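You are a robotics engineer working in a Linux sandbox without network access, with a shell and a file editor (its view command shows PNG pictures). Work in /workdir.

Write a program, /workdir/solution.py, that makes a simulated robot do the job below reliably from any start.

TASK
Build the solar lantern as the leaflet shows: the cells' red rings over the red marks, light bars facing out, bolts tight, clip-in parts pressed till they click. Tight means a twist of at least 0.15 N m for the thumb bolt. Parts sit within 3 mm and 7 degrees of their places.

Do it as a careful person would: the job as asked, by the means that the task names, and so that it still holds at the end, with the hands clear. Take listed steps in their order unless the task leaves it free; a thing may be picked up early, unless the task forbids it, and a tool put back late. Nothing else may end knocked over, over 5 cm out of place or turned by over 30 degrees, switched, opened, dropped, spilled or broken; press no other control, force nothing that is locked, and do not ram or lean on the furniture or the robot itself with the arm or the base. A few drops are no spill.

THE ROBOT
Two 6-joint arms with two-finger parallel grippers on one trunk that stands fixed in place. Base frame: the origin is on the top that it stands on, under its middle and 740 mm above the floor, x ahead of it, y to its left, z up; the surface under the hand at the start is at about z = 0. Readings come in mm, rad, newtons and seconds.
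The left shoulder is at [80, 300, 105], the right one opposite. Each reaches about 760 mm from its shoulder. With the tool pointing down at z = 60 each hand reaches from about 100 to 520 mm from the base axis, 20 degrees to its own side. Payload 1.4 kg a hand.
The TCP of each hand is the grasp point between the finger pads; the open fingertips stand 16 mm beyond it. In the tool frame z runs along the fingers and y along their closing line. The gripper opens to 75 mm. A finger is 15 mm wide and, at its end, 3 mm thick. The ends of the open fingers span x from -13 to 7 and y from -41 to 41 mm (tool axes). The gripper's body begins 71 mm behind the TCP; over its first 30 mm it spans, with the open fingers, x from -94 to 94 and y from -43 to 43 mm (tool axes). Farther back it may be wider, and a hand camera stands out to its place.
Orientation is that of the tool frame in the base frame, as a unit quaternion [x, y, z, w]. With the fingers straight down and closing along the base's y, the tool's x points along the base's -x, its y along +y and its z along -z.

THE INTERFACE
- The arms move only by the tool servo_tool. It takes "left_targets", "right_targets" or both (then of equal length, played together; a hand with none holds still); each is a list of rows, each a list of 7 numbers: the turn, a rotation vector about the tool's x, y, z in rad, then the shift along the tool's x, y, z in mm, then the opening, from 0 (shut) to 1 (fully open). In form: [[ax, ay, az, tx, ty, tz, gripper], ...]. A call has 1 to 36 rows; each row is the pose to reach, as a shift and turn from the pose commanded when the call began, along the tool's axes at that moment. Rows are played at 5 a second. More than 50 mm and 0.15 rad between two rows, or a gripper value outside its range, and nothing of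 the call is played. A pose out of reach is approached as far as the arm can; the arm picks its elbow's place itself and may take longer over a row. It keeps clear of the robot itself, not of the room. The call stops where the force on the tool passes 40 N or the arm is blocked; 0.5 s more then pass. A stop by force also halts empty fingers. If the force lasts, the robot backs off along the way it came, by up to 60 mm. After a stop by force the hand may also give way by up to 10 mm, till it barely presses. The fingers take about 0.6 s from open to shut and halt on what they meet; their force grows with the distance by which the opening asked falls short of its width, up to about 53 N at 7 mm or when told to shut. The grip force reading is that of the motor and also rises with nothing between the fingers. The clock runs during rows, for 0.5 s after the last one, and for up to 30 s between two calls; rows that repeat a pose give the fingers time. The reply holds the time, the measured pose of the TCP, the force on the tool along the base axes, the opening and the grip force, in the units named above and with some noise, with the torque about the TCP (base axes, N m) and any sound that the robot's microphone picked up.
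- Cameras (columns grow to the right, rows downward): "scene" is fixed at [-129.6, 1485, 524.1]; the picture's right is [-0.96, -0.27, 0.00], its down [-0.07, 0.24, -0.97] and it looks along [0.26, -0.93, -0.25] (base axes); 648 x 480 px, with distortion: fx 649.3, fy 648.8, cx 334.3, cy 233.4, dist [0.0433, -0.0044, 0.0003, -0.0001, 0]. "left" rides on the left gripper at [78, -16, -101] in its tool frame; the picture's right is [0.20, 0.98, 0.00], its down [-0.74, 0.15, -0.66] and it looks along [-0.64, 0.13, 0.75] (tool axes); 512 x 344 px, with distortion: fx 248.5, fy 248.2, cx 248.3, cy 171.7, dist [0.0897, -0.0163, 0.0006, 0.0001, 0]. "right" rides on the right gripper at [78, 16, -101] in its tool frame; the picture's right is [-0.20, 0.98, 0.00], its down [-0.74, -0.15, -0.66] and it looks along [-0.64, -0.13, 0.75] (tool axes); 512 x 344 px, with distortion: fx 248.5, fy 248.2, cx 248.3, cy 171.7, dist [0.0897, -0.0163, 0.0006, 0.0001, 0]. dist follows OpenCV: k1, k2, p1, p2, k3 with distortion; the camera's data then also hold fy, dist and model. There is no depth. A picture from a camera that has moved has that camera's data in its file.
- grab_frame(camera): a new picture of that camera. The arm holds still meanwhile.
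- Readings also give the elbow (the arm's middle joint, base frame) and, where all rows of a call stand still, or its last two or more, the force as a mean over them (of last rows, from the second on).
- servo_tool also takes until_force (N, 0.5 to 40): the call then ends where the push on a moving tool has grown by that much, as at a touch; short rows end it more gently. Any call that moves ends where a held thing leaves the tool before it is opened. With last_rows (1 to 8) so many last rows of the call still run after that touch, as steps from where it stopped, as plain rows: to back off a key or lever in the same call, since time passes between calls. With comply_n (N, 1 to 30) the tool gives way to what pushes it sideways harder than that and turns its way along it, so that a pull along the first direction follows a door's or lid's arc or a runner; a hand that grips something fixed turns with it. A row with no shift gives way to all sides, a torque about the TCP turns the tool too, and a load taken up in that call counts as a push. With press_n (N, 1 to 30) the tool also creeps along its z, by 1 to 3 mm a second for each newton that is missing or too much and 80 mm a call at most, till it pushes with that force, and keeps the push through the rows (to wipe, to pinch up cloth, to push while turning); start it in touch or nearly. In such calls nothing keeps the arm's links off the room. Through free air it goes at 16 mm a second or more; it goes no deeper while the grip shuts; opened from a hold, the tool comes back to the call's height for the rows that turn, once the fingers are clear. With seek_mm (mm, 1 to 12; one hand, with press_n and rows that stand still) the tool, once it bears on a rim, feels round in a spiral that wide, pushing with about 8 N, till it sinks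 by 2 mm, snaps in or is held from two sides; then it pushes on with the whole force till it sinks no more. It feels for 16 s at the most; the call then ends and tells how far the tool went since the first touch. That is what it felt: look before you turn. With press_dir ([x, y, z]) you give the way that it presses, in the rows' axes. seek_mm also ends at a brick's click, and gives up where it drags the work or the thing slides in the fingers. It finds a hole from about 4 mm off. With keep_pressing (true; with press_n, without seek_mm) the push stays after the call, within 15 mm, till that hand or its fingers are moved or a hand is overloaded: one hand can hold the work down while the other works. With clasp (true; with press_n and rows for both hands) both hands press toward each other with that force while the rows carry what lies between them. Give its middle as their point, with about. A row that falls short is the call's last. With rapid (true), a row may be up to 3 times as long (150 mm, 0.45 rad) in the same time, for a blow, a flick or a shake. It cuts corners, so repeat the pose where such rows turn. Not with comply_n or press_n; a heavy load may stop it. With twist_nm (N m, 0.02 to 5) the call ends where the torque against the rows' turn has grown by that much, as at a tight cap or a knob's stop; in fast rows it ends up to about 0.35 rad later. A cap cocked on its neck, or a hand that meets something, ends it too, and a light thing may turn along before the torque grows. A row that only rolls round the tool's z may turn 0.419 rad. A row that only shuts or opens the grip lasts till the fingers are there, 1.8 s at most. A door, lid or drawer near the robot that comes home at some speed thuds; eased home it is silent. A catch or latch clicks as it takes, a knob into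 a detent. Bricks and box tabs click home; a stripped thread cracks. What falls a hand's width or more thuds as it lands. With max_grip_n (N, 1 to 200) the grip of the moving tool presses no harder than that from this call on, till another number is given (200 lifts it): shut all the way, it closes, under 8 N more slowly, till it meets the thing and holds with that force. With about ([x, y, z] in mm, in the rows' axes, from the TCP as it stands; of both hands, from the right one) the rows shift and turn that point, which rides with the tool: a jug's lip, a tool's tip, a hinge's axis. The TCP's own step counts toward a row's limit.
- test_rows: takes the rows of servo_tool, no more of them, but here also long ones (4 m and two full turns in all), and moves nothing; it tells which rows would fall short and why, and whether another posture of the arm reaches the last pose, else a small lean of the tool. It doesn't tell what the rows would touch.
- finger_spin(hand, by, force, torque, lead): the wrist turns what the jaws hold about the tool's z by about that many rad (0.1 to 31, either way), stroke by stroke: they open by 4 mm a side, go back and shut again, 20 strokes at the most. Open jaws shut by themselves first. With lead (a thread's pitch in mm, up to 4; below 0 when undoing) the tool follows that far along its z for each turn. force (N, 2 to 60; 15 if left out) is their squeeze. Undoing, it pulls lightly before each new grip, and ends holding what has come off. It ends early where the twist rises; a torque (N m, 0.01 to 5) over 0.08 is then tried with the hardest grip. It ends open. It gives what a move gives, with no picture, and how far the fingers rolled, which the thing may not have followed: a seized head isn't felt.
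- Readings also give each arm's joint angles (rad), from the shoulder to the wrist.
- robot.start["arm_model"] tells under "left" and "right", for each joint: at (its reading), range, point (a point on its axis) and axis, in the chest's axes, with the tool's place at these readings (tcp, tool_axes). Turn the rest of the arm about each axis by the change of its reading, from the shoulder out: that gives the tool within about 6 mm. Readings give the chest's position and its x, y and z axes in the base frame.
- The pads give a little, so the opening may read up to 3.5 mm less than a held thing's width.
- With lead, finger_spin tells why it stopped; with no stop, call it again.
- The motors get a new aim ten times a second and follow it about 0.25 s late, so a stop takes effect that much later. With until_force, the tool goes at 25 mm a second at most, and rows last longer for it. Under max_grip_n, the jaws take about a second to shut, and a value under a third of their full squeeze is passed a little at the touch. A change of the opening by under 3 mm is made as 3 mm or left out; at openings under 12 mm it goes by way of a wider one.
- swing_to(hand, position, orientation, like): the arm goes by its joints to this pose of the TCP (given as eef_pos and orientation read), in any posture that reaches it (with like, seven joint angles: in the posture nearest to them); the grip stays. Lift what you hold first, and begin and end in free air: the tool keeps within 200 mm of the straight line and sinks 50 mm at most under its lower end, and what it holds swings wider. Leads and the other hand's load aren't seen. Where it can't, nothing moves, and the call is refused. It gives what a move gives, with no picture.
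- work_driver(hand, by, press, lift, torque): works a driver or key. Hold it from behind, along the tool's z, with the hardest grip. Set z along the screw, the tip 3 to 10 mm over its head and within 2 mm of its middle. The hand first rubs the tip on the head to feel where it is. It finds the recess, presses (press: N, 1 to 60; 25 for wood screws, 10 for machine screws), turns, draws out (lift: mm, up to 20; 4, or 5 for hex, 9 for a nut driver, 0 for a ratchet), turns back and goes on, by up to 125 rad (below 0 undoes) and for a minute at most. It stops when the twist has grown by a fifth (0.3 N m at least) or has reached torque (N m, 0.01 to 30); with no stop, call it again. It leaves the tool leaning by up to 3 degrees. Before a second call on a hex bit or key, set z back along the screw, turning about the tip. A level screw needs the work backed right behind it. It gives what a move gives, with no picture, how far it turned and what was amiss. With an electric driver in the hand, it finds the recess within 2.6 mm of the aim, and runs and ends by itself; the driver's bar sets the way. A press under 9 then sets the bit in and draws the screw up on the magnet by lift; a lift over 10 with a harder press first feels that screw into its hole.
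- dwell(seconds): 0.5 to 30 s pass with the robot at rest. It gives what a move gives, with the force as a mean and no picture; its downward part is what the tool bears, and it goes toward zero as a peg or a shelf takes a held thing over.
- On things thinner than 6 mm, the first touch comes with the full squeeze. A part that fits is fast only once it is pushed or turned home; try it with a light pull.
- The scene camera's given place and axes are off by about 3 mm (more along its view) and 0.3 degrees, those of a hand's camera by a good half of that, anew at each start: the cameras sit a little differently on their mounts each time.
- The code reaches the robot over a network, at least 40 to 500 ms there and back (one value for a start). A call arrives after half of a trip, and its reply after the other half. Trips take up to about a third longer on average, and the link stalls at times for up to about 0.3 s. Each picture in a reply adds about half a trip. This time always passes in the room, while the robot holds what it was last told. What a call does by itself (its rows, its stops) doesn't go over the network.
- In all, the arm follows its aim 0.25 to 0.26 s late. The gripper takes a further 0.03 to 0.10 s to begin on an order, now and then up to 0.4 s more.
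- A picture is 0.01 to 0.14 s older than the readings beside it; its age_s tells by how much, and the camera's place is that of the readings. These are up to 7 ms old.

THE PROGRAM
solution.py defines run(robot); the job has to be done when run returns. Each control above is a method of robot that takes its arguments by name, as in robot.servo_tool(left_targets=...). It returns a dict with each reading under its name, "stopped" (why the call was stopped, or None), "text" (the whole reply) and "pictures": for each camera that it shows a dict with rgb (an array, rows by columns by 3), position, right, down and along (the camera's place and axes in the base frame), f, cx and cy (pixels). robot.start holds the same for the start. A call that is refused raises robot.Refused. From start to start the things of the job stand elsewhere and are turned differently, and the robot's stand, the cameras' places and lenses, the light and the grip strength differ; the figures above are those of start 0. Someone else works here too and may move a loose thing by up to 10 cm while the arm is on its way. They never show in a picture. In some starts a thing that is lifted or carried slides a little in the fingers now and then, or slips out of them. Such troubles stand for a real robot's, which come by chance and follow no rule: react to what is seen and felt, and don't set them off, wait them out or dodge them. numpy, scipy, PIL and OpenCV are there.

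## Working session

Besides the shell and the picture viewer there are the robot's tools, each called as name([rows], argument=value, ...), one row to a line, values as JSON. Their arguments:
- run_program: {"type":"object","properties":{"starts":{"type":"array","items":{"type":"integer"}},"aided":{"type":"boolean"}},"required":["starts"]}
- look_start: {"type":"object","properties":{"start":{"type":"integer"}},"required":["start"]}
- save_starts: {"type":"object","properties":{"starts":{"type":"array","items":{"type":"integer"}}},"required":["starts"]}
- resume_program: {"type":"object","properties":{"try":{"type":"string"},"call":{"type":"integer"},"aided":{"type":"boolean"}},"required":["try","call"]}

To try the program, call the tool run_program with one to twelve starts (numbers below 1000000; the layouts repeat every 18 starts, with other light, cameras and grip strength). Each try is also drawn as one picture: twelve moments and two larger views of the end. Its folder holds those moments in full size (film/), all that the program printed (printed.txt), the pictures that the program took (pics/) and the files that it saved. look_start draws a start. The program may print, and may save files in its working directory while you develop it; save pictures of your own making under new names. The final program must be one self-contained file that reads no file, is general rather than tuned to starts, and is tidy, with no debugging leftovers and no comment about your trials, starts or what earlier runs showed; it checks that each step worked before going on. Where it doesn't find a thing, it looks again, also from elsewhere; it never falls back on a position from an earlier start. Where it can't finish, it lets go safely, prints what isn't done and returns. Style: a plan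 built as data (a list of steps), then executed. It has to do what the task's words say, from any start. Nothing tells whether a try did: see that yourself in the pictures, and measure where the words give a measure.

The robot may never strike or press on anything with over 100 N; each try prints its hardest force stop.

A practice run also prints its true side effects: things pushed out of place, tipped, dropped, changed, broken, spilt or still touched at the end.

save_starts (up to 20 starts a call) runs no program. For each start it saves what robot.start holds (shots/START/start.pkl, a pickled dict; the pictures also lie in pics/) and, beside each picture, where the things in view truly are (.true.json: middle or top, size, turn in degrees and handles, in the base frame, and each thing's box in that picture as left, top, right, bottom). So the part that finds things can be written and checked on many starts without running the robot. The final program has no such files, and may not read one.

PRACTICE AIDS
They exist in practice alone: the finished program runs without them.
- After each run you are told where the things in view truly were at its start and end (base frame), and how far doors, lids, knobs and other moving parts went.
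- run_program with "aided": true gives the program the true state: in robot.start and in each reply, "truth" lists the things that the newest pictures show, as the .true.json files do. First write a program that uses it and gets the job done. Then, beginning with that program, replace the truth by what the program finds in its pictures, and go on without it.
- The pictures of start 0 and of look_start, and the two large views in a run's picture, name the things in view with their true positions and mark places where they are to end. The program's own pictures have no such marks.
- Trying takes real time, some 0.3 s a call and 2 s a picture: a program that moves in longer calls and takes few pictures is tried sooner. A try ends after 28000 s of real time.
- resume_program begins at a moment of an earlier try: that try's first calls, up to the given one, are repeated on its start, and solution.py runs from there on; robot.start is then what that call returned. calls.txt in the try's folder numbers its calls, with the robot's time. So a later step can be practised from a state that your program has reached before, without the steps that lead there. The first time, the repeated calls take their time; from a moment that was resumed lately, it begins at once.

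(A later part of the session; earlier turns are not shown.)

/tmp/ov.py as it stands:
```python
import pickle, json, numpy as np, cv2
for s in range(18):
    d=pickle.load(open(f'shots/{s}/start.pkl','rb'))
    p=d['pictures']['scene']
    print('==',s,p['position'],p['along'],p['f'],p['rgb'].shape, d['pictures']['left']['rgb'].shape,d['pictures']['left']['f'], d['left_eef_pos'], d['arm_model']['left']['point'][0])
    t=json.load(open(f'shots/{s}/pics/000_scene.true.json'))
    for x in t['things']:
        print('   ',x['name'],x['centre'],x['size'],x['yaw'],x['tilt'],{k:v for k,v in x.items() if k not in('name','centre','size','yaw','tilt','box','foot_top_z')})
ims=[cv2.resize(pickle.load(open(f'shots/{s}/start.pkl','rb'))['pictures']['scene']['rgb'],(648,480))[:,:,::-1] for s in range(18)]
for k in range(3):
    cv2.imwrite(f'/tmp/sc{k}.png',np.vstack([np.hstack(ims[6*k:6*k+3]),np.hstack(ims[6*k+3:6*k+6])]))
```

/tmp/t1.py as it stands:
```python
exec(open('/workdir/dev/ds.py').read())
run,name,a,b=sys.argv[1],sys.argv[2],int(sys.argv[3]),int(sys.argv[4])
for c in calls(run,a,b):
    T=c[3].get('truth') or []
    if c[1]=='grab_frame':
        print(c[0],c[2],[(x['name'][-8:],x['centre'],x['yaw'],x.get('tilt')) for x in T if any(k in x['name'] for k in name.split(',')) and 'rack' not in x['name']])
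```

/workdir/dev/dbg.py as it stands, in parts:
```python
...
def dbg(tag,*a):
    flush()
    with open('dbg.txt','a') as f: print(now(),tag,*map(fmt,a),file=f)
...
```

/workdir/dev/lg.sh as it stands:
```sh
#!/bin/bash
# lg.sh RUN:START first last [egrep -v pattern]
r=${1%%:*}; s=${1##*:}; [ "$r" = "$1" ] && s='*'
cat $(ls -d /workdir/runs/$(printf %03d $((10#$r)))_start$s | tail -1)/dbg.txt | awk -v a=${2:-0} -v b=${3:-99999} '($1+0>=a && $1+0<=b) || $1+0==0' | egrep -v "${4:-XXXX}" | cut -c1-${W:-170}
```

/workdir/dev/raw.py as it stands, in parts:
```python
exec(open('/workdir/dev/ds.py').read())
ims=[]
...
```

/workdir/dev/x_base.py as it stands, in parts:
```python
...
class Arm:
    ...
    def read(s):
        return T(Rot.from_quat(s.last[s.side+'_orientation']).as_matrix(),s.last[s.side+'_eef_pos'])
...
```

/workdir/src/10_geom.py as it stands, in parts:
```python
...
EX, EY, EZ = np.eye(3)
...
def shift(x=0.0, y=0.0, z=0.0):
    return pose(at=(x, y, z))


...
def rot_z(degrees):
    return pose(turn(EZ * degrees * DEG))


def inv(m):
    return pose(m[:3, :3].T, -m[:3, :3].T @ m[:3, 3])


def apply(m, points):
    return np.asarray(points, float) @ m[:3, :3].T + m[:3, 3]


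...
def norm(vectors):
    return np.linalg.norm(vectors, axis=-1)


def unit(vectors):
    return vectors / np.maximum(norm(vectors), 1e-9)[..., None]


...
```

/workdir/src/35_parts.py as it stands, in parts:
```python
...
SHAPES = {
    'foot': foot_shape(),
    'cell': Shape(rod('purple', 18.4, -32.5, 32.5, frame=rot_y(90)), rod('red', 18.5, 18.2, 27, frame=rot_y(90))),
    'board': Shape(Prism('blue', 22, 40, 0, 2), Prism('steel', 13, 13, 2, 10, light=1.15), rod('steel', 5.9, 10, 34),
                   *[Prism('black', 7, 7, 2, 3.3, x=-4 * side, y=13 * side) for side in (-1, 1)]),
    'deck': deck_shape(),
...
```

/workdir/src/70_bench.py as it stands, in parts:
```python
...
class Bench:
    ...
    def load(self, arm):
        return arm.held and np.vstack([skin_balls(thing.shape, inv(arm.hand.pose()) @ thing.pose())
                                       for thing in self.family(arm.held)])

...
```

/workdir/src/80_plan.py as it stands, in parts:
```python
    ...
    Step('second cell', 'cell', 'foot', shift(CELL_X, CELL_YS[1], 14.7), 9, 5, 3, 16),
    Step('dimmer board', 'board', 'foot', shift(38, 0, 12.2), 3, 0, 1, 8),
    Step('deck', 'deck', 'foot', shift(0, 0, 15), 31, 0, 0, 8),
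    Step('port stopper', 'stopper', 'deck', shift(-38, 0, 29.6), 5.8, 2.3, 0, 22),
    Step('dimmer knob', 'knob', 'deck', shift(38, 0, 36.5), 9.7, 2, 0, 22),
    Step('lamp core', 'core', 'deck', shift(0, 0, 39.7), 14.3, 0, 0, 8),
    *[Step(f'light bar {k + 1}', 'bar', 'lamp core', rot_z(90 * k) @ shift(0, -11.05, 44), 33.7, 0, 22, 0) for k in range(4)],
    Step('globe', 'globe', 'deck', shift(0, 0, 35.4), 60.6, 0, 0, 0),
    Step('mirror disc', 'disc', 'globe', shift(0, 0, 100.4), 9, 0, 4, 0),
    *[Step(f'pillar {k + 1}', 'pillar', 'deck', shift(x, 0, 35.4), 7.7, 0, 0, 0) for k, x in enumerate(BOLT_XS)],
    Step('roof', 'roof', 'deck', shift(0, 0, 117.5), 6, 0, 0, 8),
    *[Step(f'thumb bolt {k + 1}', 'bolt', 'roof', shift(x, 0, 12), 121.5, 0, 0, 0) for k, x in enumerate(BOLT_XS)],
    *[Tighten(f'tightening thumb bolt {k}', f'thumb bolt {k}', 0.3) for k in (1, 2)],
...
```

```bash
cd /workdir && W=200 dev/lg.sh 29:23 362 387; python3 /tmp/t1.py 29:23 bar,core 376 398 | cut -c1-330; python3 dev/ov.py 29:23 376 398 4 440
```

```text
365 see r deck 0.68 [0.9 -0.3 0.1 -0.  0.  0. ]; core 0.82; bar 0.76 [0.5 -0.2 0.8 1.1 0.2 0.6]
366 see l foot 0.28; deck 0.80; core 0.64; bar 0.65 [0.2 0.8 -1.8 -0.4 0.1 -0.8]
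366 misfit [1.03 -0.64]  true [246.0, -189.0, 70.0] yaw 50.0 tilt 0 (belief [243.1 -188.1  70. ] 50) on foot [10.8 1.2 70. ]
366 STATE before light bar 3 t=849 cpu=193 mb=385
366 take bar left c6.8 w12 | lean 48 x0 o30 c1.0 | lean 48 x15 o24 c3.0 true [375.0, -124.0, 29.0] yaw -102.0 tilt 0 (belief [372.8 -124.9  29. ] -102) on foot [67.8 133.9 29. ]
369 see l bar rack 0.67 [-1.6 -0.4 -0.2 0.1 0.2 -0.1]; bar 0.66
377 see l bar 0.57 [-0.2 1.2 1.2 1.7 0.5 0. ]
377 held w 10.8 true [374.0, -127.0, 63.0] yaw -102.0 tilt 1 (belief [373.2 -124.7  64.5] -102) on foot [69. 131. 63.]
381 see l deck 0.76 [0.6 1.3 -0.4 0.  0.  0.5]; core 0.89; bar 0.61
380 see r foot 0.57 [-1.9 -1.5 -0.6 -0.1 -0. -0. ]; deck 0.83; core 0.90; bar 0.55 [0.4 3.1 -1.8 0. -0.5 3.4]
384 see l deck 0.77; core 0.85; bar 0.60
383 see r foot 0.74; deck 0.81; core 0.92; bar 0.50
384 insert doubt 0.42
387 peck [0. 0.] -> [-0.3 4.2 31.8 0.7 0.6 -0.3] lowest 18.67
377 {'camera': 'left'} [('amp core', [237.0, -183.0, 59.0], 50.0, 0), ('ight bar', [230.0, -191.0, 70.0], -40.0, 0), ('ight bar', [246.0, -189.0, 70.0], 50.0, 0), ('ight bar', [374.0, -127.0, 63.0], -102.0, 1), ('ight bar', [365.0, -168.0, 29.0], -102.0, 0)]
380 {'camera': 'right'} [('amp core', [237.0, -183.0, 59.0], 50.0, 0), ('ight bar', [230.0, -191.0, 70.0], -40.0, 0), ('ight bar', [246.0, -189.0, 70.0], 50.0, 0), ('ight bar', [243.0, -178.0, 116.0], 140.0, 2), ('ight bar', [365.0, -168.0, 29.0], -102.0, 0)]
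381 {'camera': 'left'} [('amp core', [237.0, -183.0, 59.0], 50.0, 0), ('ight bar', [230.0, -191.0, 70.0], -40.0, 0), ('ight bar', [246.0, -189.0, 70.0], 50.0, 0), ('ight bar', [243.0, -178.0, 116.0], 140.0, 2), ('ight bar', [365.0, -168.0, 29.0], -102.0, 0)]
383 {'camera': 'right'} [('amp core', [237.0, -183.0, 59.0], 50.0, 0), ('ight bar', [230.0, -191.0, 70.0], -40.0, 0), ('ight bar', [246.0, -189.0, 70.0], 50.0, 0), ('ight bar', [245.0, -174.0, 112.0], 137.0, 3), ('ight bar', [365.0, -168.0, 29.0], -102.0, 0)]
384 {'camera': 'left'} [('amp core', [237.0, -183.0, 59.0], 50.0, 0), ('ight bar', [230.0, -191.0, 70.0], -40.0, 0), ('ight bar', [246.0, -189.0, 70.0], 50.0, 0), ('ight bar', [245.0, -174.0, 112.0], 137.0, 3), ('ight bar', [365.0, -168.0, 29.0], -102.0, 0)]
396 {'camera': 'right'} [('amp core', [237.0, -184.0, 59.0], 49.0, 0), ('ight bar', [229.0, -191.0, 70.0], -41.0, 0), ('ight bar', [245.0, -190.0, 70.0], 48.0, 0), ('ight bar', [246.0, -172.0, 105.0], 135.0, 3), ('ight bar', [365.0, -168.0, 29.0], -102.0, 0)]
397 {'camera': 'left'} [('amp core', [237.0, -184.0, 59.0], 49.0, 0), ('ight bar', [229.0, -191.0, 70.0], -41.0, 0), ('ight bar', [245.0, -190.0, 70.0], 48.0, 0), ('ight bar', [246.0, -172.0, 105.0], 135.0, 3), ('ight bar', [365.0, -168.0, 29.0], -102.0, 0)]
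```

View /tmp/a.png

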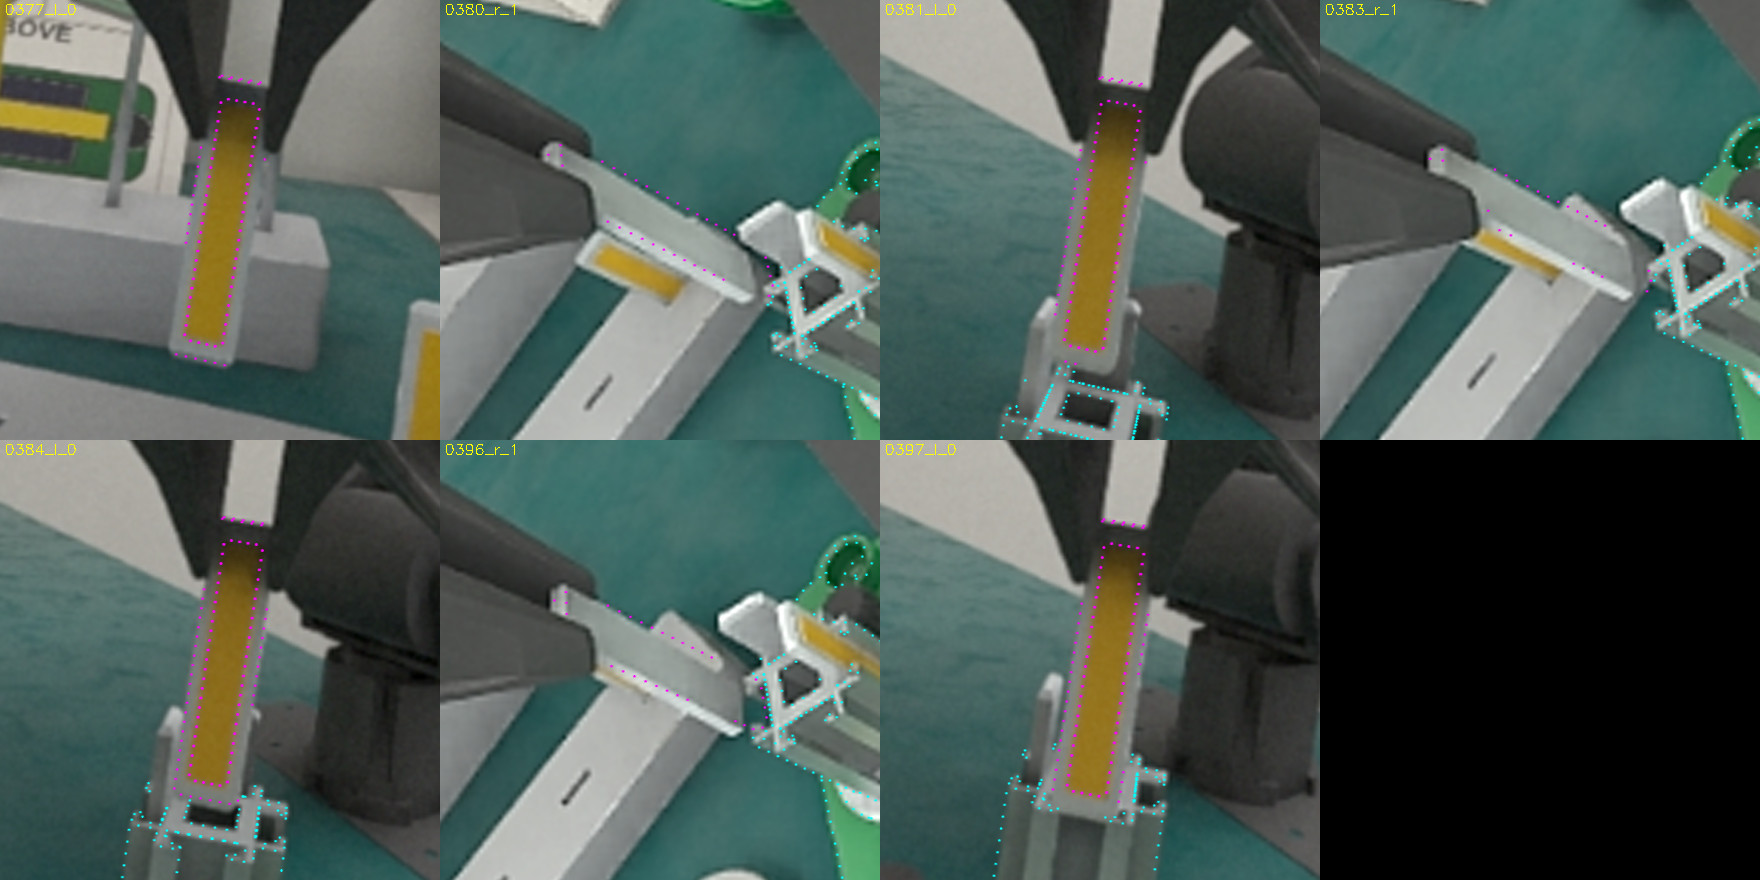

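```bash
cd /workdir && cat dev/ds.py && cat dev/pecks.py
```

```text
exec(open('/workdir/dev/all.py').read())
@functools.cache
def picmap(d):
    calls=[c[0] for c in pickle.load(open(d+'/log.pkl','rb')) if c[1]=='grab_frame']
    files=sorted((f for f in glob.glob(d+'/pics/*.png') if not f.split('/')[-1].startswith('000')),key=lambda f:int(f.split('/')[-1].split('_')[0]))
    return dict(zip(calls[::-1],files[::-1]))
def rawpics(run,a,b): return [(n,cv2.imread(f)[::-1,::-1].copy()) for n,f in sorted(picmap(rundir(run)).items()) if a<=n<=b]
def calls(run,a,b): return [c for c in pickle.load(open(rundir(run)+'/log.pkl','rb')) if a<=c[0]<=b]
class Shot:
    def __init__(s,f):
        s.name=f.split('/')[-3][:3]+':'+f.split('/')[-1][:-4]; d=s.d=pickle.load(open(f,'rb')); fo,c,di=d['lens']
        rgb=np.load(f[:-3]+'npz')['rgb'] if 'pic' not in d else cv2.imread(picmap(f.rsplit('/',2)[0])[d['pic']])[...,::-1]
        s.picture=Picture(dict(rgb=rgb,f=fo[0],fy=fo[1],cx=c[0],cy=c[1],dist=di)); s.cam=d['cam']
        for shape,place in hand_shapes(d['hand'],d['width']): s.picture.hidden|=s.picture.silhouette(shape,inv(s.cam)@place,2)
        s.k=next((i for i,t in enumerate(d['things']) if np.allclose(t[1],d['last']) and t[2]),None); s.kind=d['things'][s.k][0] if s.k is not None else None
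    def scene(s,k=None,place=None):
        k=s.k if k is None else k; T=s.d['things']; sh=lambda kind:foot_shape([(14.4,-11.1),(14.4,11.1)]) if kind=='foot' else SHAPES[kind]
        return [(sh(T[k][0]),T[k][1] if place is None else place)]+[(sh(t[0]),t[1]) for i,t in enumerate(T) if i!=k]+hand_shapes(s.d['hand'],s.d['width'])+hand_shapes(*s.d['other'])
    def side(s,size=200,k=None,place=None,tag=''):
        sc=s.scene(k,place); pic=s.picture; P=pic.project(apply(inv(s.cam)@sc[0][1],sc[0][0].skin)); c=(P.min(0)+P.max(0))/2; h=(P.max(0)-P.min(0)).max()/2+8
        g=np.linspace(h,-h,size); px=np.stack(np.meshgrid(g,g),-1)+c
        real=lookup(pic.rgb,px,cv2.INTER_CUBIC); col=trace(sc,s.cam[:3,3],pic.rays(px)@s.cam[:3,:3].T)[1].reshape(size,size,3)
        im=np.clip(np.vstack([real,col])[...,::-1],0,255).astype(np.uint8).copy(); cv2.putText(im,s.name[4:]+tag,(2,12),0,0.45,(0,255,255),1); return im
def shots(run,a=0,b=9999,kinds=None,tags=None):
    out=[]
    for f in sorted(glob.glob(rundir(run)+'/ov/*.pkl')):
        n=f.split('/')[-1][:-4]
        if a<=int(n[:4])<=b and (not tags or n.split('_')[2] in tags):
            d=pickle.load(open(f,'rb'))
            if kinds and not any(t[0] in kinds and t[2] and np.allclose(t[1],d['last']) for t in d['things']): continue
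            s=Shot(f)
            if s.kind and s.picture.shows(s.picture.project(apply(inv(s.cam)@d['last'],SHAPES[s.kind].middle))): out.append(s)
    return out
if sys.argv[0].endswith("ds.py") and len(sys.argv)>3:
    S=shots(sys.argv[1],int(sys.argv[2]),int(sys.argv[3]),sys.argv[4].split(',') if len(sys.argv)>4 else None)
    sheet([s.side(int(sys.argv[6]) if len(sys.argv)>6 else 230) for s in S],int(sys.argv[5]) if len(sys.argv)>5 else 7)
def refit(s,doubt,k=None,place=None,dice=np.random.default_rng(0)):
    sc=s.scene(k,place); t=Stub(); t.shape=sc[0][0]; t.pose=lambda:sc[0][1]
    o=Outline(s.picture,s.cam,sc,3.0)
    if len(o)<10: return None,0,0
    tw,m=rough_fit(o,inv(s.cam)@sc[0][1],doubt+Eyes.slack(t,s.cam,1.5),dice)
    f=fine_fit(s.picture,s.cam,sc,sc[0][1]@step_of(tw),9*doubt+Eyes.slack(t,s.cam,8))
    if f is None: return None,0,0
    sc[0]=sc[0][0],f.place
    return f,likeness(s.picture,s.cam,sc,(1,.7,.45)),m
def edges(s,place=None,k=None,size=400,pad=12,box=None):
    sc=s.scene(k,place); o=Outline(s.picture,s.cam,sc,3.0); P=o.pixels if box is None else s.picture.project(apply(inv(s.cam)@sc[0][1],box))
    c=(P.min(0)+P.max(0))/2; h=(P.max(0)-P.min(0)).max()/2+pad; z=size/(2*h); M=np.array([[-z,0,size/2+z*c[0]],[0,-z,size/2+z*c[1]]])
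    im=cv2.warpAffine((255*(s.picture.rgb[...,::-1]/255)**(1/1.4)).astype(np.uint8),M,(size,size),flags=cv2.INTER_CUBIC)
    for p in o.pixels@M[:,:2].T+M[:,2]: cv2.circle(im,tuple(int(v) for v in np.rint(p*16)),12,(255,0,255),-1,cv2.LINE_AA,4)
    cv2.putText(im,s.name,(2,12),0,0.45,(0,255,255),1); return im
def views_at(run,n,a,z):
    "the Builder of state n and the views of calls a..z"
    b=state(run,n); pm=picmap(rundir(run)); V=[]
    for c,name,kw,r in calls(run,n+1,z):
        if name=='grab_frame':
            for x in b.arms: x.settle()
            if c>=a:
                d=json.load(open(pm[c][:-3]+'json')); d['rgb']=cv2.imread(pm[c])[...,::-1].copy(); V.append(View(b.arms[kw['camera']=='right'],d))
        elif 'text' in r:
            for x in b.arms:
                if x.side+'_joint angles' in r: x.take_reading(r)
    return b,V
import glob,re,sys,collections,numpy as np
D=collections.defaultdict(list); N=collections.defaultdict(list)
for f in sorted(sum([glob.glob(f'/workdir/runs/{p}_*/dbg.txt') for p in sys.argv[1].split(',')],[])):
    kind=None; seq=[]
    for l in list(open(f))+['0 STATE before end t=']:
        m=re.search(r'STATE before (.*) t=',l)
        if m:
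            if seq: D[kind].append(seq)
            kind=re.sub(r' \d|first |second ','',m[1]); seq=[]
        m=re.search(r'peck .*-> \[(.*)\] lowest',l)
        if m: seq.append(float(m[1].split()[2]))
for k,v in D.items():
    print(k,len(v),'pecks',collections.Counter(min(len(s),8) for s in v).most_common())
    if k in sys.argv[2:]:
        for s in v:
            if len(s)>1: print('    ',s)
```

```bash
cd /workdir && cat > dev/errs.py <<'E'
"""belief error of the held part against the foot at the last look before inserting: errs.py runs kinds"""
exec(open('/workdir/dev/ds.py').read())
import re,collections
NAMES={'bar':'light bar','bolt':'thumb bolt','pillar':'lantern pillar','roof':'lantern roof','cell':'lantern cell','core':'lamp core','stopper':'port stopper','knob':'dimmer knob','disc':'mirror disc','globe':'lantern globe','deck':'lantern deck','board':'dimmer board','panel':'wide solar panel','handle':'lantern handle'}
rows=[]
for d in sorted(sum([glob.glob(f'/workdir/runs/{p}_*') for p in sys.argv[1].split(',')],[])):
    if not os.path.exists(d+'/log.pkl'): continue
    L={c[0]:c for c in pickle.load(open(d+'/log.pkl','rb'))}; lines=open(d+'/dbg.txt').read().split('\n')
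    for i,l in enumerate(lines):
        if ' insert doubt' not in l: continue
        n=int(l.split()[0]); sees=[]
        for x in lines[i-1::-1]:
            if ' see ' in x: sees.append(x)
            elif ' held ' in x or 'STATE' in x: break
        fs=[f for m in (n-1,n) for f in glob.glob(f'{d}/ov/{m:04d}_*.pkl')]
        kind=next(re.sub(r' \d|first |second ','',m[1]).split()[-1] for x in lines[i::-1] for m in [re.search('STATE before (.*) t=',x)] if m)
        P=[pickle.load(open(f,'rb')) for f in fs]
        if not P: continue
        p=next((q for q in P if q['pic']==n-1),P[0]); T=(L[n][3].get('truth') or [])+(L[n-1][3].get('truth') or [])
        foot=[t[1] for t in p['things'] if t[0]=='foot']; tf=[x for x in T if x['name'] in('lantern foot',)]
        if not foot or not tf: continue
        foot=foot[0]; F=shift(*tf[0]['centre'][:2])@rot_z(tf[0]['yaw']); 
        mine=[apply(inv(foot)@t[1],SHAPES[kind].middle) for t in p['things'] if t[0]==kind]; mine=max([m for m in mine if norm(m[:2])<75],key=lambda m:m[2],default=None)
        tr=[apply(inv(F),x['centre']) for x in T if x['name']==NAMES[kind]]
        if mine is None or not tr: continue
        tr=min(tr,key=lambda t:norm(t-mine))
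        if norm(tr-mine)>15: continue
        holder=L[n][2]['camera'][0]
        sc=lambda own:[float(m[1]) if m else 0 for x in sees[::-1] if (x.split()[2]==holder)==own for m in [re.search(kind+r' (\d\.\d+)',x)]]
        pecks=0
        for x in lines[i+1:]:
            if 'peck' in x: pecks+=1
            if 'release' in x or 'SETBACK' in x: break
        rows.append((kind,d[-12:],n,mine-tr,sc(False),sc(True),pecks,l.split()[-1]))
by=collections.defaultdict(list)
for r in rows: by[r[0]].append(r)
for k,v in by.items():
    e=np.array([norm(r[3][:2]) for r in v]); print(k,len(v),'xy err median %.1f p90 %.1f max %.1f'%(np.median(e),np.quantile(e,.9),e.max()),'z sd %.1f mean %.1f'%(np.std([r[3][2] for r in v]),np.mean([r[3][2] for r in v])),'pecks mean %.1f'%np.mean([r[6] for r in v]))
    if k in sys.argv[2:]:
        for r in sorted(v,key=lambda r:-norm(r[3][:2]))[:int(os.environ.get('N',25))]: print('   ',r[1],r[2],r[3].round(1),'helper',r[4],'own',r[5],'pecks',r[6],'doubt',r[7])
        for lo,hi in ((0,.01),(.01,.5),(.5,.56),(.56,.62),(.62,.7),(.7,1)):
            w=[r for r in v if lo<=(r[4] or [0])[-1]<hi]
            if w: print('  score',lo,hi,len(w),'rms %.1f'%np.sqrt(np.mean([norm(r[3][:2])**2 for r in w])),'pecks %.1f'%np.mean([r[6] for r in w]))
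E
python3 dev/errs.py 026,027,028,029 bar
```

```text
cell 62 xy err median 0.8 p90 1.5 max 2.0 z sd 0.5 mean 0.8 pecks mean 1.1
board 31 xy err median 0.8 p90 1.2 max 1.9 z sd 0.6 mean 0.1 pecks mean 1.7
deck 31 xy err median 1.1 p90 2.2 max 4.8 z sd 0.5 mean 0.2 pecks mean 1.6
stopper 7 xy err median 1.3 p90 2.3 max 2.5 z sd 0.9 mean 0.1 pecks mean 2.4
knob 30 xy err median 0.9 p90 1.6 max 2.6 z sd 0.8 mean -0.6 pecks mean 2.3
core 30 xy err median 0.8 p90 1.6 max 1.9 z sd 0.4 mean 0.1 pecks mean 1.1
bar 121 xy err median 0.9 p90 2.2 max 4.5 z sd 1.7 mean 0.9 pecks mean 2.1
    /026_start11 318 [-0.6  4.5  0.7] helper [0.48, 0.54, 0.59] own [0, 0, 0] pecks 1 doubt 1.13
    /027_start27 342 [-3.   2.7 -5. ] helper [0.59, 0.63] own [0.55, 0.61] pecks 15 doubt 0.51
    /026_start12 317 [3.2 0.6 4.9] helper [0.52, 0.51] own [0.59, 0.6] pecks 7 doubt 0.50
    /029_start30 405 [ 1.7 -2.3 -2.6] helper [0.72, 0.67] own [0.57, 0.59] pecks 1 doubt 0.54
    /027_start23 359 [-0.9 -2.6 13. ] helper [0.74, 0.41, 0.36] own [0, 0, 0] pecks 7 doubt 0.80
    /029_start23 460 [-0.9  2.5  2.5] helper [0.67, 0.69, 0.68, 0.68] own [0, 0, 0, 0] pecks 1 doubt 1.34
    s/026_start1 327 [-2.5  0.7  0.8] helper [0.59, 0.53, 0.53] own [0.51, 0.51, 0.52] pecks 2 doubt 0.69
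    /027_start27 511 [-1.9 -1.8  0. ] helper [0.62, 0.65] own [0.52, 0.51] pecks 1 doubt 0.51
    /029_start27 414 [-2.   1.5 -0. ] helper [0.56, 0.41, 0.54, 0.53] own [0, 0, 0, 0] pecks 2 doubt 0.92
    /026_start11 414 [-1.8  1.7  0.4] helper [0.49, 0.53] own [0.47, 0.48] pecks 15 doubt 0.57
    /029_start33 447 [-1.9 -1.5  1.2] helper [0.51, 0.53] own [0.62, 0.63] pecks 1 doubt 0.39
    /026_start11 357 [-1.8  1.2  0.4] helper [0.54, 0.55, 0.52, 0.58] own [0.46, 0.48, 0.49, 0.48] pecks 15 doubt 0.57
    s/026_start1 390 [-1.9  1.1  1.7] helper [0.42, 0.44, 0, 0.57] own [0, 0, 0, 0] pecks 1 doubt 0.65
    /029_start23 488 [ 2.1  0.1 -1. ] helper [0.57, 0.5] own [0.42, 0.45] pecks 2 doubt 0.66
    /029_start34 358 [-2.  -0.1 -0.1] helper [0, 0.56, 0.53] own [0.6, 0.59, 0.56] pecks 1 doubt 0.40
    /029_start33 420 [-1.9 -0.7  0.8] helper [0.64, 0.62, 0.61] own [0.62, 0.62, 0.61] pecks 1 doubt 0.57
    /026_start13 437 [ 1.3 -1.6 -0.4] helper [0.53, 0.5] own [0.59, 0.6] pecks 1 doubt 0.56
    /028_start19 466 [-1.8 -0.6  0.9] helper [0.46, 0.48, 0.52] own [0, 0, 0] pecks 4 doubt 0.79
    /029_start28 361 [1.7 0.7 1.7] helper [0.56, 0.53, 0.58] own [0.5, 0.5, 0.5] pecks 15 doubt 1.28
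    /026_start17 440 [ 1.  -1.4  1.7] helper [0.64, 0.7, 0.7, 0.64] own [0, 0, 0, 0] pecks 1 doubt 1.04
    /026_start13 383 [ 1.3 -1.2  0.9] helper [0.62, 0.67] own [0.55, 0.55] pecks 1 doubt 0.48
    /029_start26 434 [-0.2 -1.7  1.3] helper [0.53, 0.54] own [0.6, 0.57] pecks 1 doubt 0.43
    /029_start34 413 [-1.5  0.2  0.3] helper [0.48, 0.51] own [0.63, 0.57] pecks 1 doubt 0.47
    s/026_start1 357 [-1.4  0.7  0.1] helper [0.65, 0.7] own [0.65, 0.65] pecks 1 doubt 0.58
    /029_start30 327 [-0.6 -1.4  1.6] helper [0.63, 0.61, 0.56] own [0, 0, 0] pecks 1 doubt 0.62
  score 0 0.01 3 rms 0.6 pecks 1.0
  score 0.01 0.5 15 rms 1.3 pecks 2.0
  score 0.5 0.56 33 rms 1.5 pecks 2.7
  score 0.56 0.62 36 rms 1.3 pecks 2.0
  score 0.62 0.7 29 rms 1.5 pecks 1.6
  score 0.7 1 5 rms 1.0 pecks 2.0
globe 28 xy err median 0.9 p90 1.7 max 2.1 z sd 0.4 mean 0.4 pecks mean 1.0
disc 31 xy err median 1.5 p90 2.2 max 2.7 z sd 0.7 mean 0.3 pecks mean 2.5
pillar 56 xy err median 1.0 p90 1.9 max 3.2 z sd 0.6 mean 0.4 pecks mean 1.3
roof 28 xy err median 1.8 p90 3.2 max 4.7 z sd 0.4 mean -0.3 pecks mean 2.8
bolt 4 xy err median 3.8 p90 5.1 max 5.4 z sd 0.6 mean 0.3 pecks mean 3.2
```

```bash
cd /workdir && python3 - <<'E'
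s=open('dev/errs.py').read()
s=s.replace("rows.append((kind,d[-12:],n,mine-tr,sc(False),sc(True),pecks,l.split()[-1]))","""v=unit(np.r_[(mine-apply(inv(foot),p['cam'][:3,3]))[:2],0]); rows.append((kind,d[-12:],n,mine-tr,sc(False),sc(True),pecks,l.split()[-1],(mine-tr)@v,(mine-tr)@np.cross(EZ,v),p['arm']!=holder))""")
s=s.replace("    if k in sys.argv[2:]:","    w=[r for r in v if r[10]]; print('      along helper view %.1f sd %.1f; across %.1f sd %.1f; foot axes'%(np.mean([r[8] for r in w]),np.std([r[8] for r in w]),np.mean([r[9] for r in w]),np.std([r[9] for r in w])),np.mean([r[3] for r in v],0),np.std([r[3] for r in v],0))\n    if k in sys.argv[2:]:")
s=s.replace("'doubt',r[7])","'doubt',r[7],'along %.1f'%r[8])")
open('dev/errs.py','w').write(s)
E
N=14 python3 dev/errs.py 026,027,028,029 roof bolt 2>&1 | grep -v "score"
```

```text
cell 62 xy err median 0.8 p90 1.5 max 2.0 z sd 0.5 mean 0.8 pecks mean 1.1
      along helper view 0.2 sd 0.7; across -0.3 sd 0.6; foot axes [-0.15 -0.02  0.79] [0.53 0.78 0.53]
board 31 xy err median 0.8 p90 1.2 max 1.9 z sd 0.6 mean 0.1 pecks mean 1.7
      along helper view 0.1 sd 0.6; across 0.1 sd 0.7; foot axes [-0.04  0.17  0.12] [0.49 0.7  0.63]
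deck 31 xy err median 1.1 p90 2.2 max 4.8 z sd 0.5 mean 0.2 pecks mean 1.6
      along helper view 1.1 sd 1.2; across -0.2 sd 0.6; foot axes [ 0.04 -0.26  0.15] [1.33 1.04 0.53]
stopper 7 xy err median 1.3 p90 2.3 max 2.5 z sd 0.9 mean 0.1 pecks mean 2.4
      along helper view 0.6 sd 0.8; across 0.5 sd 1.1; foot axes [-0.29 -0.49  0.15] [1.31 0.64 0.9 ]
knob 30 xy err median 0.9 p90 1.6 max 2.6 z sd 0.8 mean -0.6 pecks mean 2.3
      along helper view -0.0 sd 0.9; across 0.1 sd 0.5; foot axes [-0.31  0.02 -0.55] [0.8  0.63 0.84]
core 30 xy err median 0.8 p90 1.6 max 1.9 z sd 0.4 mean 0.1 pecks mean 1.1
      along helper view -0.2 sd 0.7; across 0.0 sd 0.6; foot axes [-0.25  0.02  0.11] [0.51 0.79 0.45]
bar 121 xy err median 0.9 p90 2.2 max 4.5 z sd 1.7 mean 0.9 pecks mean 2.1
      along helper view 0.2 sd 1.1; across 0.0 sd 0.7; foot axes [-0.15 -0.07  0.93] [0.98 0.95 1.66]
globe 28 xy err median 0.9 p90 1.7 max 2.1 z sd 0.4 mean 0.4 pecks mean 1.0
      along helper view 0.4 sd 0.8; across -0.3 sd 0.6; foot axes [ 0.14 -0.23  0.41] [0.66 0.85 0.41]
disc 31 xy err median 1.5 p90 2.2 max 2.7 z sd 0.7 mean 0.3 pecks mean 2.5
      along helper view 0.6 sd 1.0; across 0.3 sd 1.0; foot axes [-0.23 -0.12  0.3 ] [1.09 1.02 0.66]
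pillar 56 xy err median 1.0 p90 1.9 max 3.2 z sd 0.6 mean 0.4 pecks mean 1.3
      along helper view 0.5 sd 0.9; across 0.0 sd 0.8; foot axes [-0.14 -0.19  0.45] [0.93 0.87 0.64]
roof 28 xy err median 1.8 p90 3.2 max 4.7 z sd 0.4 mean -0.3 pecks mean 2.8
      along helper view 1.6 sd 1.2; across -0.2 sd 1.0; foot axes [ 0.25 -0.49 -0.29] [1.24 1.87 0.36]
    /029_start33 738 [ 2.7 -3.8 -0.5] helper [0.58, 0.57] own [0.77, 0.77] pecks 1 doubt 0.63 along 4.6
    /029_start33 661 [ 2.8 -3.2 -0.8] helper [0.6, 0.57] own [0.79, 0.81] pecks 15 doubt 0.53 along 4.2
    /027_start35 576 [ 0.5 -3.2 -0.1] helper [0.67, 0.61, 0.64] own [0.75, 0.75, 0.73] pecks 1 doubt 0.79 along 1.1
    /027_start32 551 [-1.   3.  -0.9] helper [0.59, 0.69, 0.67] own [0.69, 0.68, 0.66] pecks 1 doubt 0.67 along 2.6
    /029_start33 603 [ 1.8 -2.6  0.1] helper [0.58, 0.57] own [0.8, 0.81] pecks 15 doubt 0.67 along 3.1
    /026_start14 576 [ 2.8  1.2 -0.4] helper [0.65, 0.7, 0.69] own [0.66, 0.66, 0.66] pecks 2 doubt 0.70 along 3.1
    /027_start22 531 [-1.   2.7 -0.6] helper [0.52, 0.62, 0.51, 0.54] own [0.67, 0.67, 0.67, 0.67] pecks 1 doubt 0.77 along 2.9
    /028_start31 572 [-0.4 -2.7 -0.7] helper [0.61, 0.74, 0.73] own [0.78, 0.78, 0.78] pecks 1 doubt 0.77 along 2.7
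    /029_start30 547 [-0.2 -2.5 -0.5] helper [0.69, 0.69, 0.66] own [0.62, 0.6, 0.6] pecks 1 doubt 0.68 along 2.4
    /029_start27 589 [-1.2 -2.1 -0.1] helper [0.64, 0.71, 0.74] own [0.73, 0.73, 0.73] pecks 4 doubt 0.75 along 2.4
    /029_start23 625 [-1.1  2.2 -0.9] helper [0.73, 0.74] own [0.56, 0.55] pecks 1 doubt 0.58 along 1.8
    /029_start26 581 [ 0.2 -2.4 -0.2] helper [0.69, 0.64, 0.64] own [0.58, 0.56, 0.57] pecks 2 doubt 0.64 along 1.7
    /028_start18 662 [ 0.9 -1.9 -0.6] helper [0.71, 0.65, 0.63] own [0.7, 0.72, 0.71] pecks 1 doubt 0.74 along 1.7
    /026_start15 553 [ 0.5 -1.9  0.1] helper [0.61, 0.61, 0.6] own [0.75, 0.84, 0.85] pecks 1 doubt 0.65 along 1.8
bolt 4 xy err median 3.8 p90 5.1 max 5.4 z sd 0.6 mean 0.3 pecks mean 3.2
      along helper view 3.7 sd 0.7; across 1.0 sd 1.2; foot axes [-2.24 -1.48  0.31] [2.78 1.27 0.56]
    /029_start30 575 [-4.  -3.6  0. ] helper [0.76, 0.77] own [0.86, 0.86] pecks 2 doubt 0.58 along 4.5
    /029_start34 810 [-4.4 -0.4  0.1] helper [0.72, 0.78, 0.71, 0.7] own [0.8, 0.76, 0.77, 0.79] pecks 1 doubt 0.55 along 4.4
    /028_start18 693 [-3.1 -0.6 -0.1] helper [0.68, 0.78, 0.75] own [0.75, 0.81, 0.78] pecks 6 doubt 0.65 along 3.2
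    /026_start13 609 [ 2.5 -1.3  1.3] helper [0.77, 0.75, 0.79, 0.76] own [0.8, 0.85, 0.83, 0.79] pecks 4 doubt 0.57 along 2.8
```

```bash
cd /workdir && sed -n 1,235p src/20_solids.py | grep -n "class \|def " ; sed -n '/^class Outline/,$p' src/30_vision.py
```

```text
14:class Prism:
17:    def __init__(self, paint, length, width, z0, z1, radius=0.0, x=0.0, y=0.0, frame=None, holes=(), light=1.0):
31:    def span(self, origin, rays):
36:        def slab(axis, half):
40:        def box(hx, hy):
45:        def disc(cx, cy):
64:    def distance(self, points):
70:    def normal(self, points):
78:    def edge_marks(self, eye, pitch):
84:        def spread(length):
88:        def add(*columns):
112:    def points_at(self, marks):
118:    def moved(self, place):
125:    def corners(self):
130:def rod(paint, diameter, z0, z1, **more):
134:class Hull:
139:    def __init__(self, paint, points):
145:    def span(self, origin, rays):
150:    def distance(self, points):
153:    def normal(self, points):
156:    def corners(self):
160:class Shape:
163:    def __init__(self, *solids):
172:    def cast(self, origin, rays):
198:    def distance(self, points):
203:    def skin(self):
210:    def floor(self, rotation):
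216:def trace(scene, origin, rays):
class Outline:
    """The edges of the first thing of a scene as a camera should see them, with the colours on their two sides.

    A thing that stands off the bench can have anything behind it, so those colours are taken from the picture."""

    def __init__(self, picture, camera, scene, spacing=2.5):
        shape, place = scene[0]
        self.picture, self.camera, self.scene = picture, camera, scene
        seen = inv(camera) @ place
        eye = inv(seen)[:3, 3]
        pitch = spacing * norm(eye - shape.middle) / picture.focal[0]
        marks = [piece.edge_marks(eye, pitch) for piece in shape.pieces]
        self.points = np.vstack([piece.points_at(m) for piece, m in zip(shape.pieces, marks)])
        tangents = np.vstack([m[:, 5:8] @ piece.frame[:3, :3].T for piece, m in zip(shape.pieces, marks)])
        self.edge = np.concatenate([100 * k + m[:, 8] for k, m in enumerate(marks)]).astype(int)
        ahead = apply(seen, self.points)
        self.range = norm(ahead)
        self.pixels = picture.project(ahead)
        along = picture.project(ahead + 0.1 * tangents @ seen[:3, :3].T) - self.pixels
        self.normals = unit(along)[:, ::-1] * (1, -1)
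        stretch = norm(along) * 10 * self.range / picture.focal[0]
        curve = np.concatenate([piece.radius * m[:, 7] for piece, m in zip(shape.pieces, marks)])
        self.slack = self.range / 110 + np.sqrt(0.6 * curve * self.range / picture.focal[0]) / np.maximum(stretch, 0.25)
        self.keep(picture.shows(self.pixels, 4) & (ahead[:, 2] > 20) & (stretch > 0.25))
        depth, colour, owner = self.across(np.array([-0.2, 0.2]))
        self.contrast = colour[:, 1] - colour[:, 0]
        self.outward = np.diff((owner != 0) * 1)[:, 0] * (apply(place, self.points)[:, 2] > 45)
        self.inner = np.where(self.outward[:, None] > 0, colour[:, 0], colour[:, 1])
        gap = np.where(owner == 0, np.abs(depth - self.range[:, None]), np.inf).min(1)
        telling = norm(self.contrast) > np.where(owner.max(1) > 0, 45, 14)
        telling |= (self.outward != 0) & (owner.min(1) < 0)
        self.keep((gap < self.slack) & (depth.min(1) > self.range - self.slack) & telling)

    def keep(self, rows):
        for name in ('points', 'edge', 'slack', 'range', 'pixels', 'normals', 'contrast', 'outward', 'inner', 'kernel', 'zero'):
            if hasattr(self, name):
                setattr(self, name, getattr(self, name)[rows])

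    def __len__(self):
        return len(self.points)

    def across(self, offsets):
        pixels = self.pixels[:, None] + offsets[:, None] * self.normals[:, None]
        rays = self.picture.rays(pixels) @ self.camera[:3, :3].T if len(self) else np.zeros((0, 3))
        depth, colour, owner = trace(self.scene, self.camera[:3, 3], rays)
        size = pixels.shape[:2]
        return depth.reshape(size), colour.reshape(*size, 3), owner.reshape(size)

    def agreement(self, pixels, blur):
        """How well each edge point fits the picture if it lies at pixels (trials x points x 2)."""
        slopes = self.picture.at(self.picture.slope(blur), pixels)
        normals, rows = self.normals.astype(np.float32), self.outward != 0
        slopes = slopes[..., :3] * normals[:, :1] + slopes[..., 3:] * normals[:, 1:]
        fits = np.einsum('tpk,pk->tp', slopes, unit(self.contrast).astype(np.float32))
        if rows.any():
            way = self.outward[rows, None]
            behind = self.picture.at(self.picture.soft(blur), pixels[:, rows] + (1 + 1.5 * blur) * way * normals[rows])
            fits[:, rows] = np.einsum('tpk,tpk->tp', slopes[:, rows], way * unit(behind - self.inner[rows]))
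        return fits * self.picture.shows(pixels)

    def prepare(self):
        """Draws the expected colour profile across each edge point; its slope is the filter that finds it."""
        offsets = np.arange(-4.125, 4.2, TAP / 2)
        _, colour, owner = self.across(offsets)
        behind = self.picture.at(self.picture.soft(1.0), self.pixels + 3.5 * self.outward[:, None] * self.normals)
        colour = np.where(((owner != 0) & (self.outward[:, None] * offsets > 0))[..., None], behind[:, None], colour)
        self.contrast = np.where(self.outward[:, None], self.outward[:, None] * (behind - self.inner), self.contrast)
        colour = (colour[:, ::2] + colour[:, 1::2]) / 2
        slope = gaussian_filter1d(colour, BLUR / TAP, axis=1, order=1, mode='nearest')
        self.kernel = (slope * np.exp(-0.5 * (TAPS / 1.2) ** 2)[:, None])[:, 4:-4]
        own = self.respond(slope)
        best = own[:, 1:-1].argmax(1) + 1
        self.zero = peak_at(own, best) * TAP - 2
        self.kernel = self.kernel / np.maximum(own.max(1), 1e-6)[:, None, None]
        self.keep((np.abs(self.zero) < 0.7) & (np.sqrt(np.maximum(own.max(1), 0)) > 4))
        return self

    def respond(self, slope):
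        windows = np.lib.stride_tricks.sliding_window_view(slope, self.kernel.shape[1], axis=1)
        return np.einsum('psck,pkc->ps', windows, self.kernel)

    def measure(self, pixels, reach):
        """Offset along the normal of the edge nearest to each pixel, and its strength (1: as expected)."""
        offsets = np.arange(-reach - 3, reach + 3.01, TAP)
        line = pixels[:, None] + offsets[:, None] * self.normals[:, None]
        along = (self.normals[:, ::-1] * (1, -1))[:, None]
        profile = sum(lookup(self.picture.rgb, line + k * along, cv2.INTER_CUBIC) for k in (-0.9, 0, 0.9)) / 3
        response = self.respond(np.gradient(profile, axis=1))
        places = offsets[4:-4]
        inner = response[:, 1:-1]
        crest = (inner >= response[:, :-2]) & (inner >= response[:, 2:]) & (inner > 0)
        merit = crest * np.minimum(inner, 1.0) * np.exp(-0.5 * (places[1:-1] / (0.7 * reach)) ** 2)
        best = merit.argmax(1) + 1
        strength = response[np.arange(len(best)), best] * (merit.max(1) > 0)
        return places[0] + peak_at(response, best) * TAP - self.zero, strength

    def jacobian(self, seen):
        """Pixels of the points, and their motion along the normals for a twist of the thing in its own frame."""
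        ahead = apply(seen, self.points)
        pixels = self.picture.project(ahead)
        moved = self.picture.project(ahead[:, None] + 0.01 * seen[:3, :3].T) - pixels[:, None]
        pull = np.einsum('pak,pk->pa', moved, self.normals) * 100
        return pixels, np.c_[pull, np.cross(self.points, pull)]

    def weights(self, strength):
        """Points of one edge share their bias, so a long edge counts for less than its number of points."""
        _, group, count = np.unique(self.edge, return_inverse=True, return_counts=True)
        noise = 0.12 + 9.0 / np.maximum(norm(self.contrast) * np.minimum(strength, 1.5), 1.0)
        bias = 0.015 + (0.13 * self.picture.focal[0] / self.range) ** 2
        return (strength > 0.2) / (noise ** 2 + bias * count[group])


def peak_at(curves, index):
    rows = np.arange(len(curves))
    before, at, after = (curves[rows, index + k] for k in (-1, 0, 1))
    return index + np.clip(0.5 * (before - after) / np.minimum(before - 2 * at + after, -1e-9), -1, 1)


def rough_fit(outline, seen, doubt, dice):
    """Draws poses from the doubt about a thing and narrows them down to the one whose edges agree best."""
    root = np.linalg.cholesky(doubt + 1e-10 * np.eye(6))
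    rows = np.linspace(0, len(outline) - 1, min(len(outline), 110)).astype(int)
    outline.keep(rows)

    def pixels_for(draws):
        twists = draws @ root.T
        points = outline.points @ Rotation.from_rotvec(twists[:, 3:]).as_matrix().transpose(0, 2, 1)
        return outline.picture.project(apply(seen, points + twists[:, None, :3]))

    sway = np.sqrt(((pixels_for(np.eye(6)) - outline.pixels) ** 2).sum(2).mean(1).sum())
    kept, scatter, count = np.zeros((1, 6)), 1.3, int(np.clip(12 * sway ** 2, 200, 1200))
    while True:
        blur = 4.0 if sway * scatter > 12 else 2.0 if sway * scatter > 3 else 1.0
        draws = np.vstack([kept, kept[np.arange(count) % len(kept)] + scatter * dice.normal(size=(count, 6))])
        merit = outline.agreement(pixels_for(draws), blur).mean(1) - 0.004 * (draws ** 2).sum(1)
        kept, scatter, count = draws[np.argsort(-merit)[:10]], scatter * 0.4, 250
        if sway * scatter < 0.6:
            return root @ kept[0], merit.max()


Fit = namedtuple('Fit', 'place information edges count')


def fine_fit(picture, camera, scene, start, doubt):
    """Moves the first thing of a scene until its edges lie on the picture's. The doubt is about its place there."""
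    shape, expected = scene[0]
    scene, place = list(scene), start
    prior = np.linalg.inv(doubt + 1e-10 * np.eye(6))
    for reach in (3, 2):
        scene[0] = shape, place
        outline = Outline(picture, camera, scene)
        if len(outline) < 8 or len(outline.prepare()) < 8:
            return None
        offsets, strength = outline.measure(outline.pixels, reach)
        targets = outline.pixels + offsets[:, None] * outline.normals
        for step in range(5):
            pixels, jacobian = outline.jacobian(inv(camera) @ place)
            misses = ((targets - pixels) * outline.normals).sum(1)
            weights = outline.weights(strength) / (1 + (misses / max(0.55, reach / (step + 1.5))) ** 2) ** 2
            information = (jacobian.T * weights) @ jacobian
            pull = jacobian.T @ (weights * misses) + prior @ twist_of(inv(place) @ expected)
            place = place @ step_of(np.linalg.solve(information + prior, pull))
    pixels, jacobian = outline.jacobian(inv(camera) @ place)
    misses = ((targets - pixels) * outline.normals).sum(1)
    found = (np.abs(misses) < 0.9) & (strength > 0.25)
    return Fit(place, information, found.mean(), len(outline))


def expected_colours(picture, camera, scene, pixels):
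    """The colours that a scene gives the pixels, with a camera's blur, and who owns each pixel."""
    spots = pixels[:, None] + np.array([(0, 0), (1.4, 0), (-0.7, 1.2), (-0.7, -1.2)])
    _, colours, owners = trace(scene, camera[:3, 3], picture.rays(spots) @ camera[:3, :3].T)
    return colours.reshape(-1, 4, 3).mean(1), owners[::4]


def pixels_around(picture, shape, seen, most=500):
    rows, columns = np.nonzero(picture.silhouette(shape, seen, 3))
    return np.c_[columns, rows][::max(1, len(rows) // most)]


def likeness(picture, camera, scene, shades=(1,)):
    """The share of the pixels on and round the first thing of a scene that have its colours, in the best of some shades."""
    shape, place = scene[0]
    pixels = pixels_around(picture, shape, inv(camera) @ place)
    if len(pixels) < 10:
        return 0.0
    colours, owners = expected_colours(picture, camera, scene, pixels)
    good = np.exp(-(norm(tint(np.multiply.outer(shades, colours)) - picture.at(picture.tints, pixels)) / 0.28) ** 2)
    inside, beside = (good[:, owners == owner].mean(1).max() if owner in owners else 1.0 * (owner < 0) for owner in (0, -1))
    return inside * (0.5 + 0.5 * beside) if len(shades) == 1 else inside
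```

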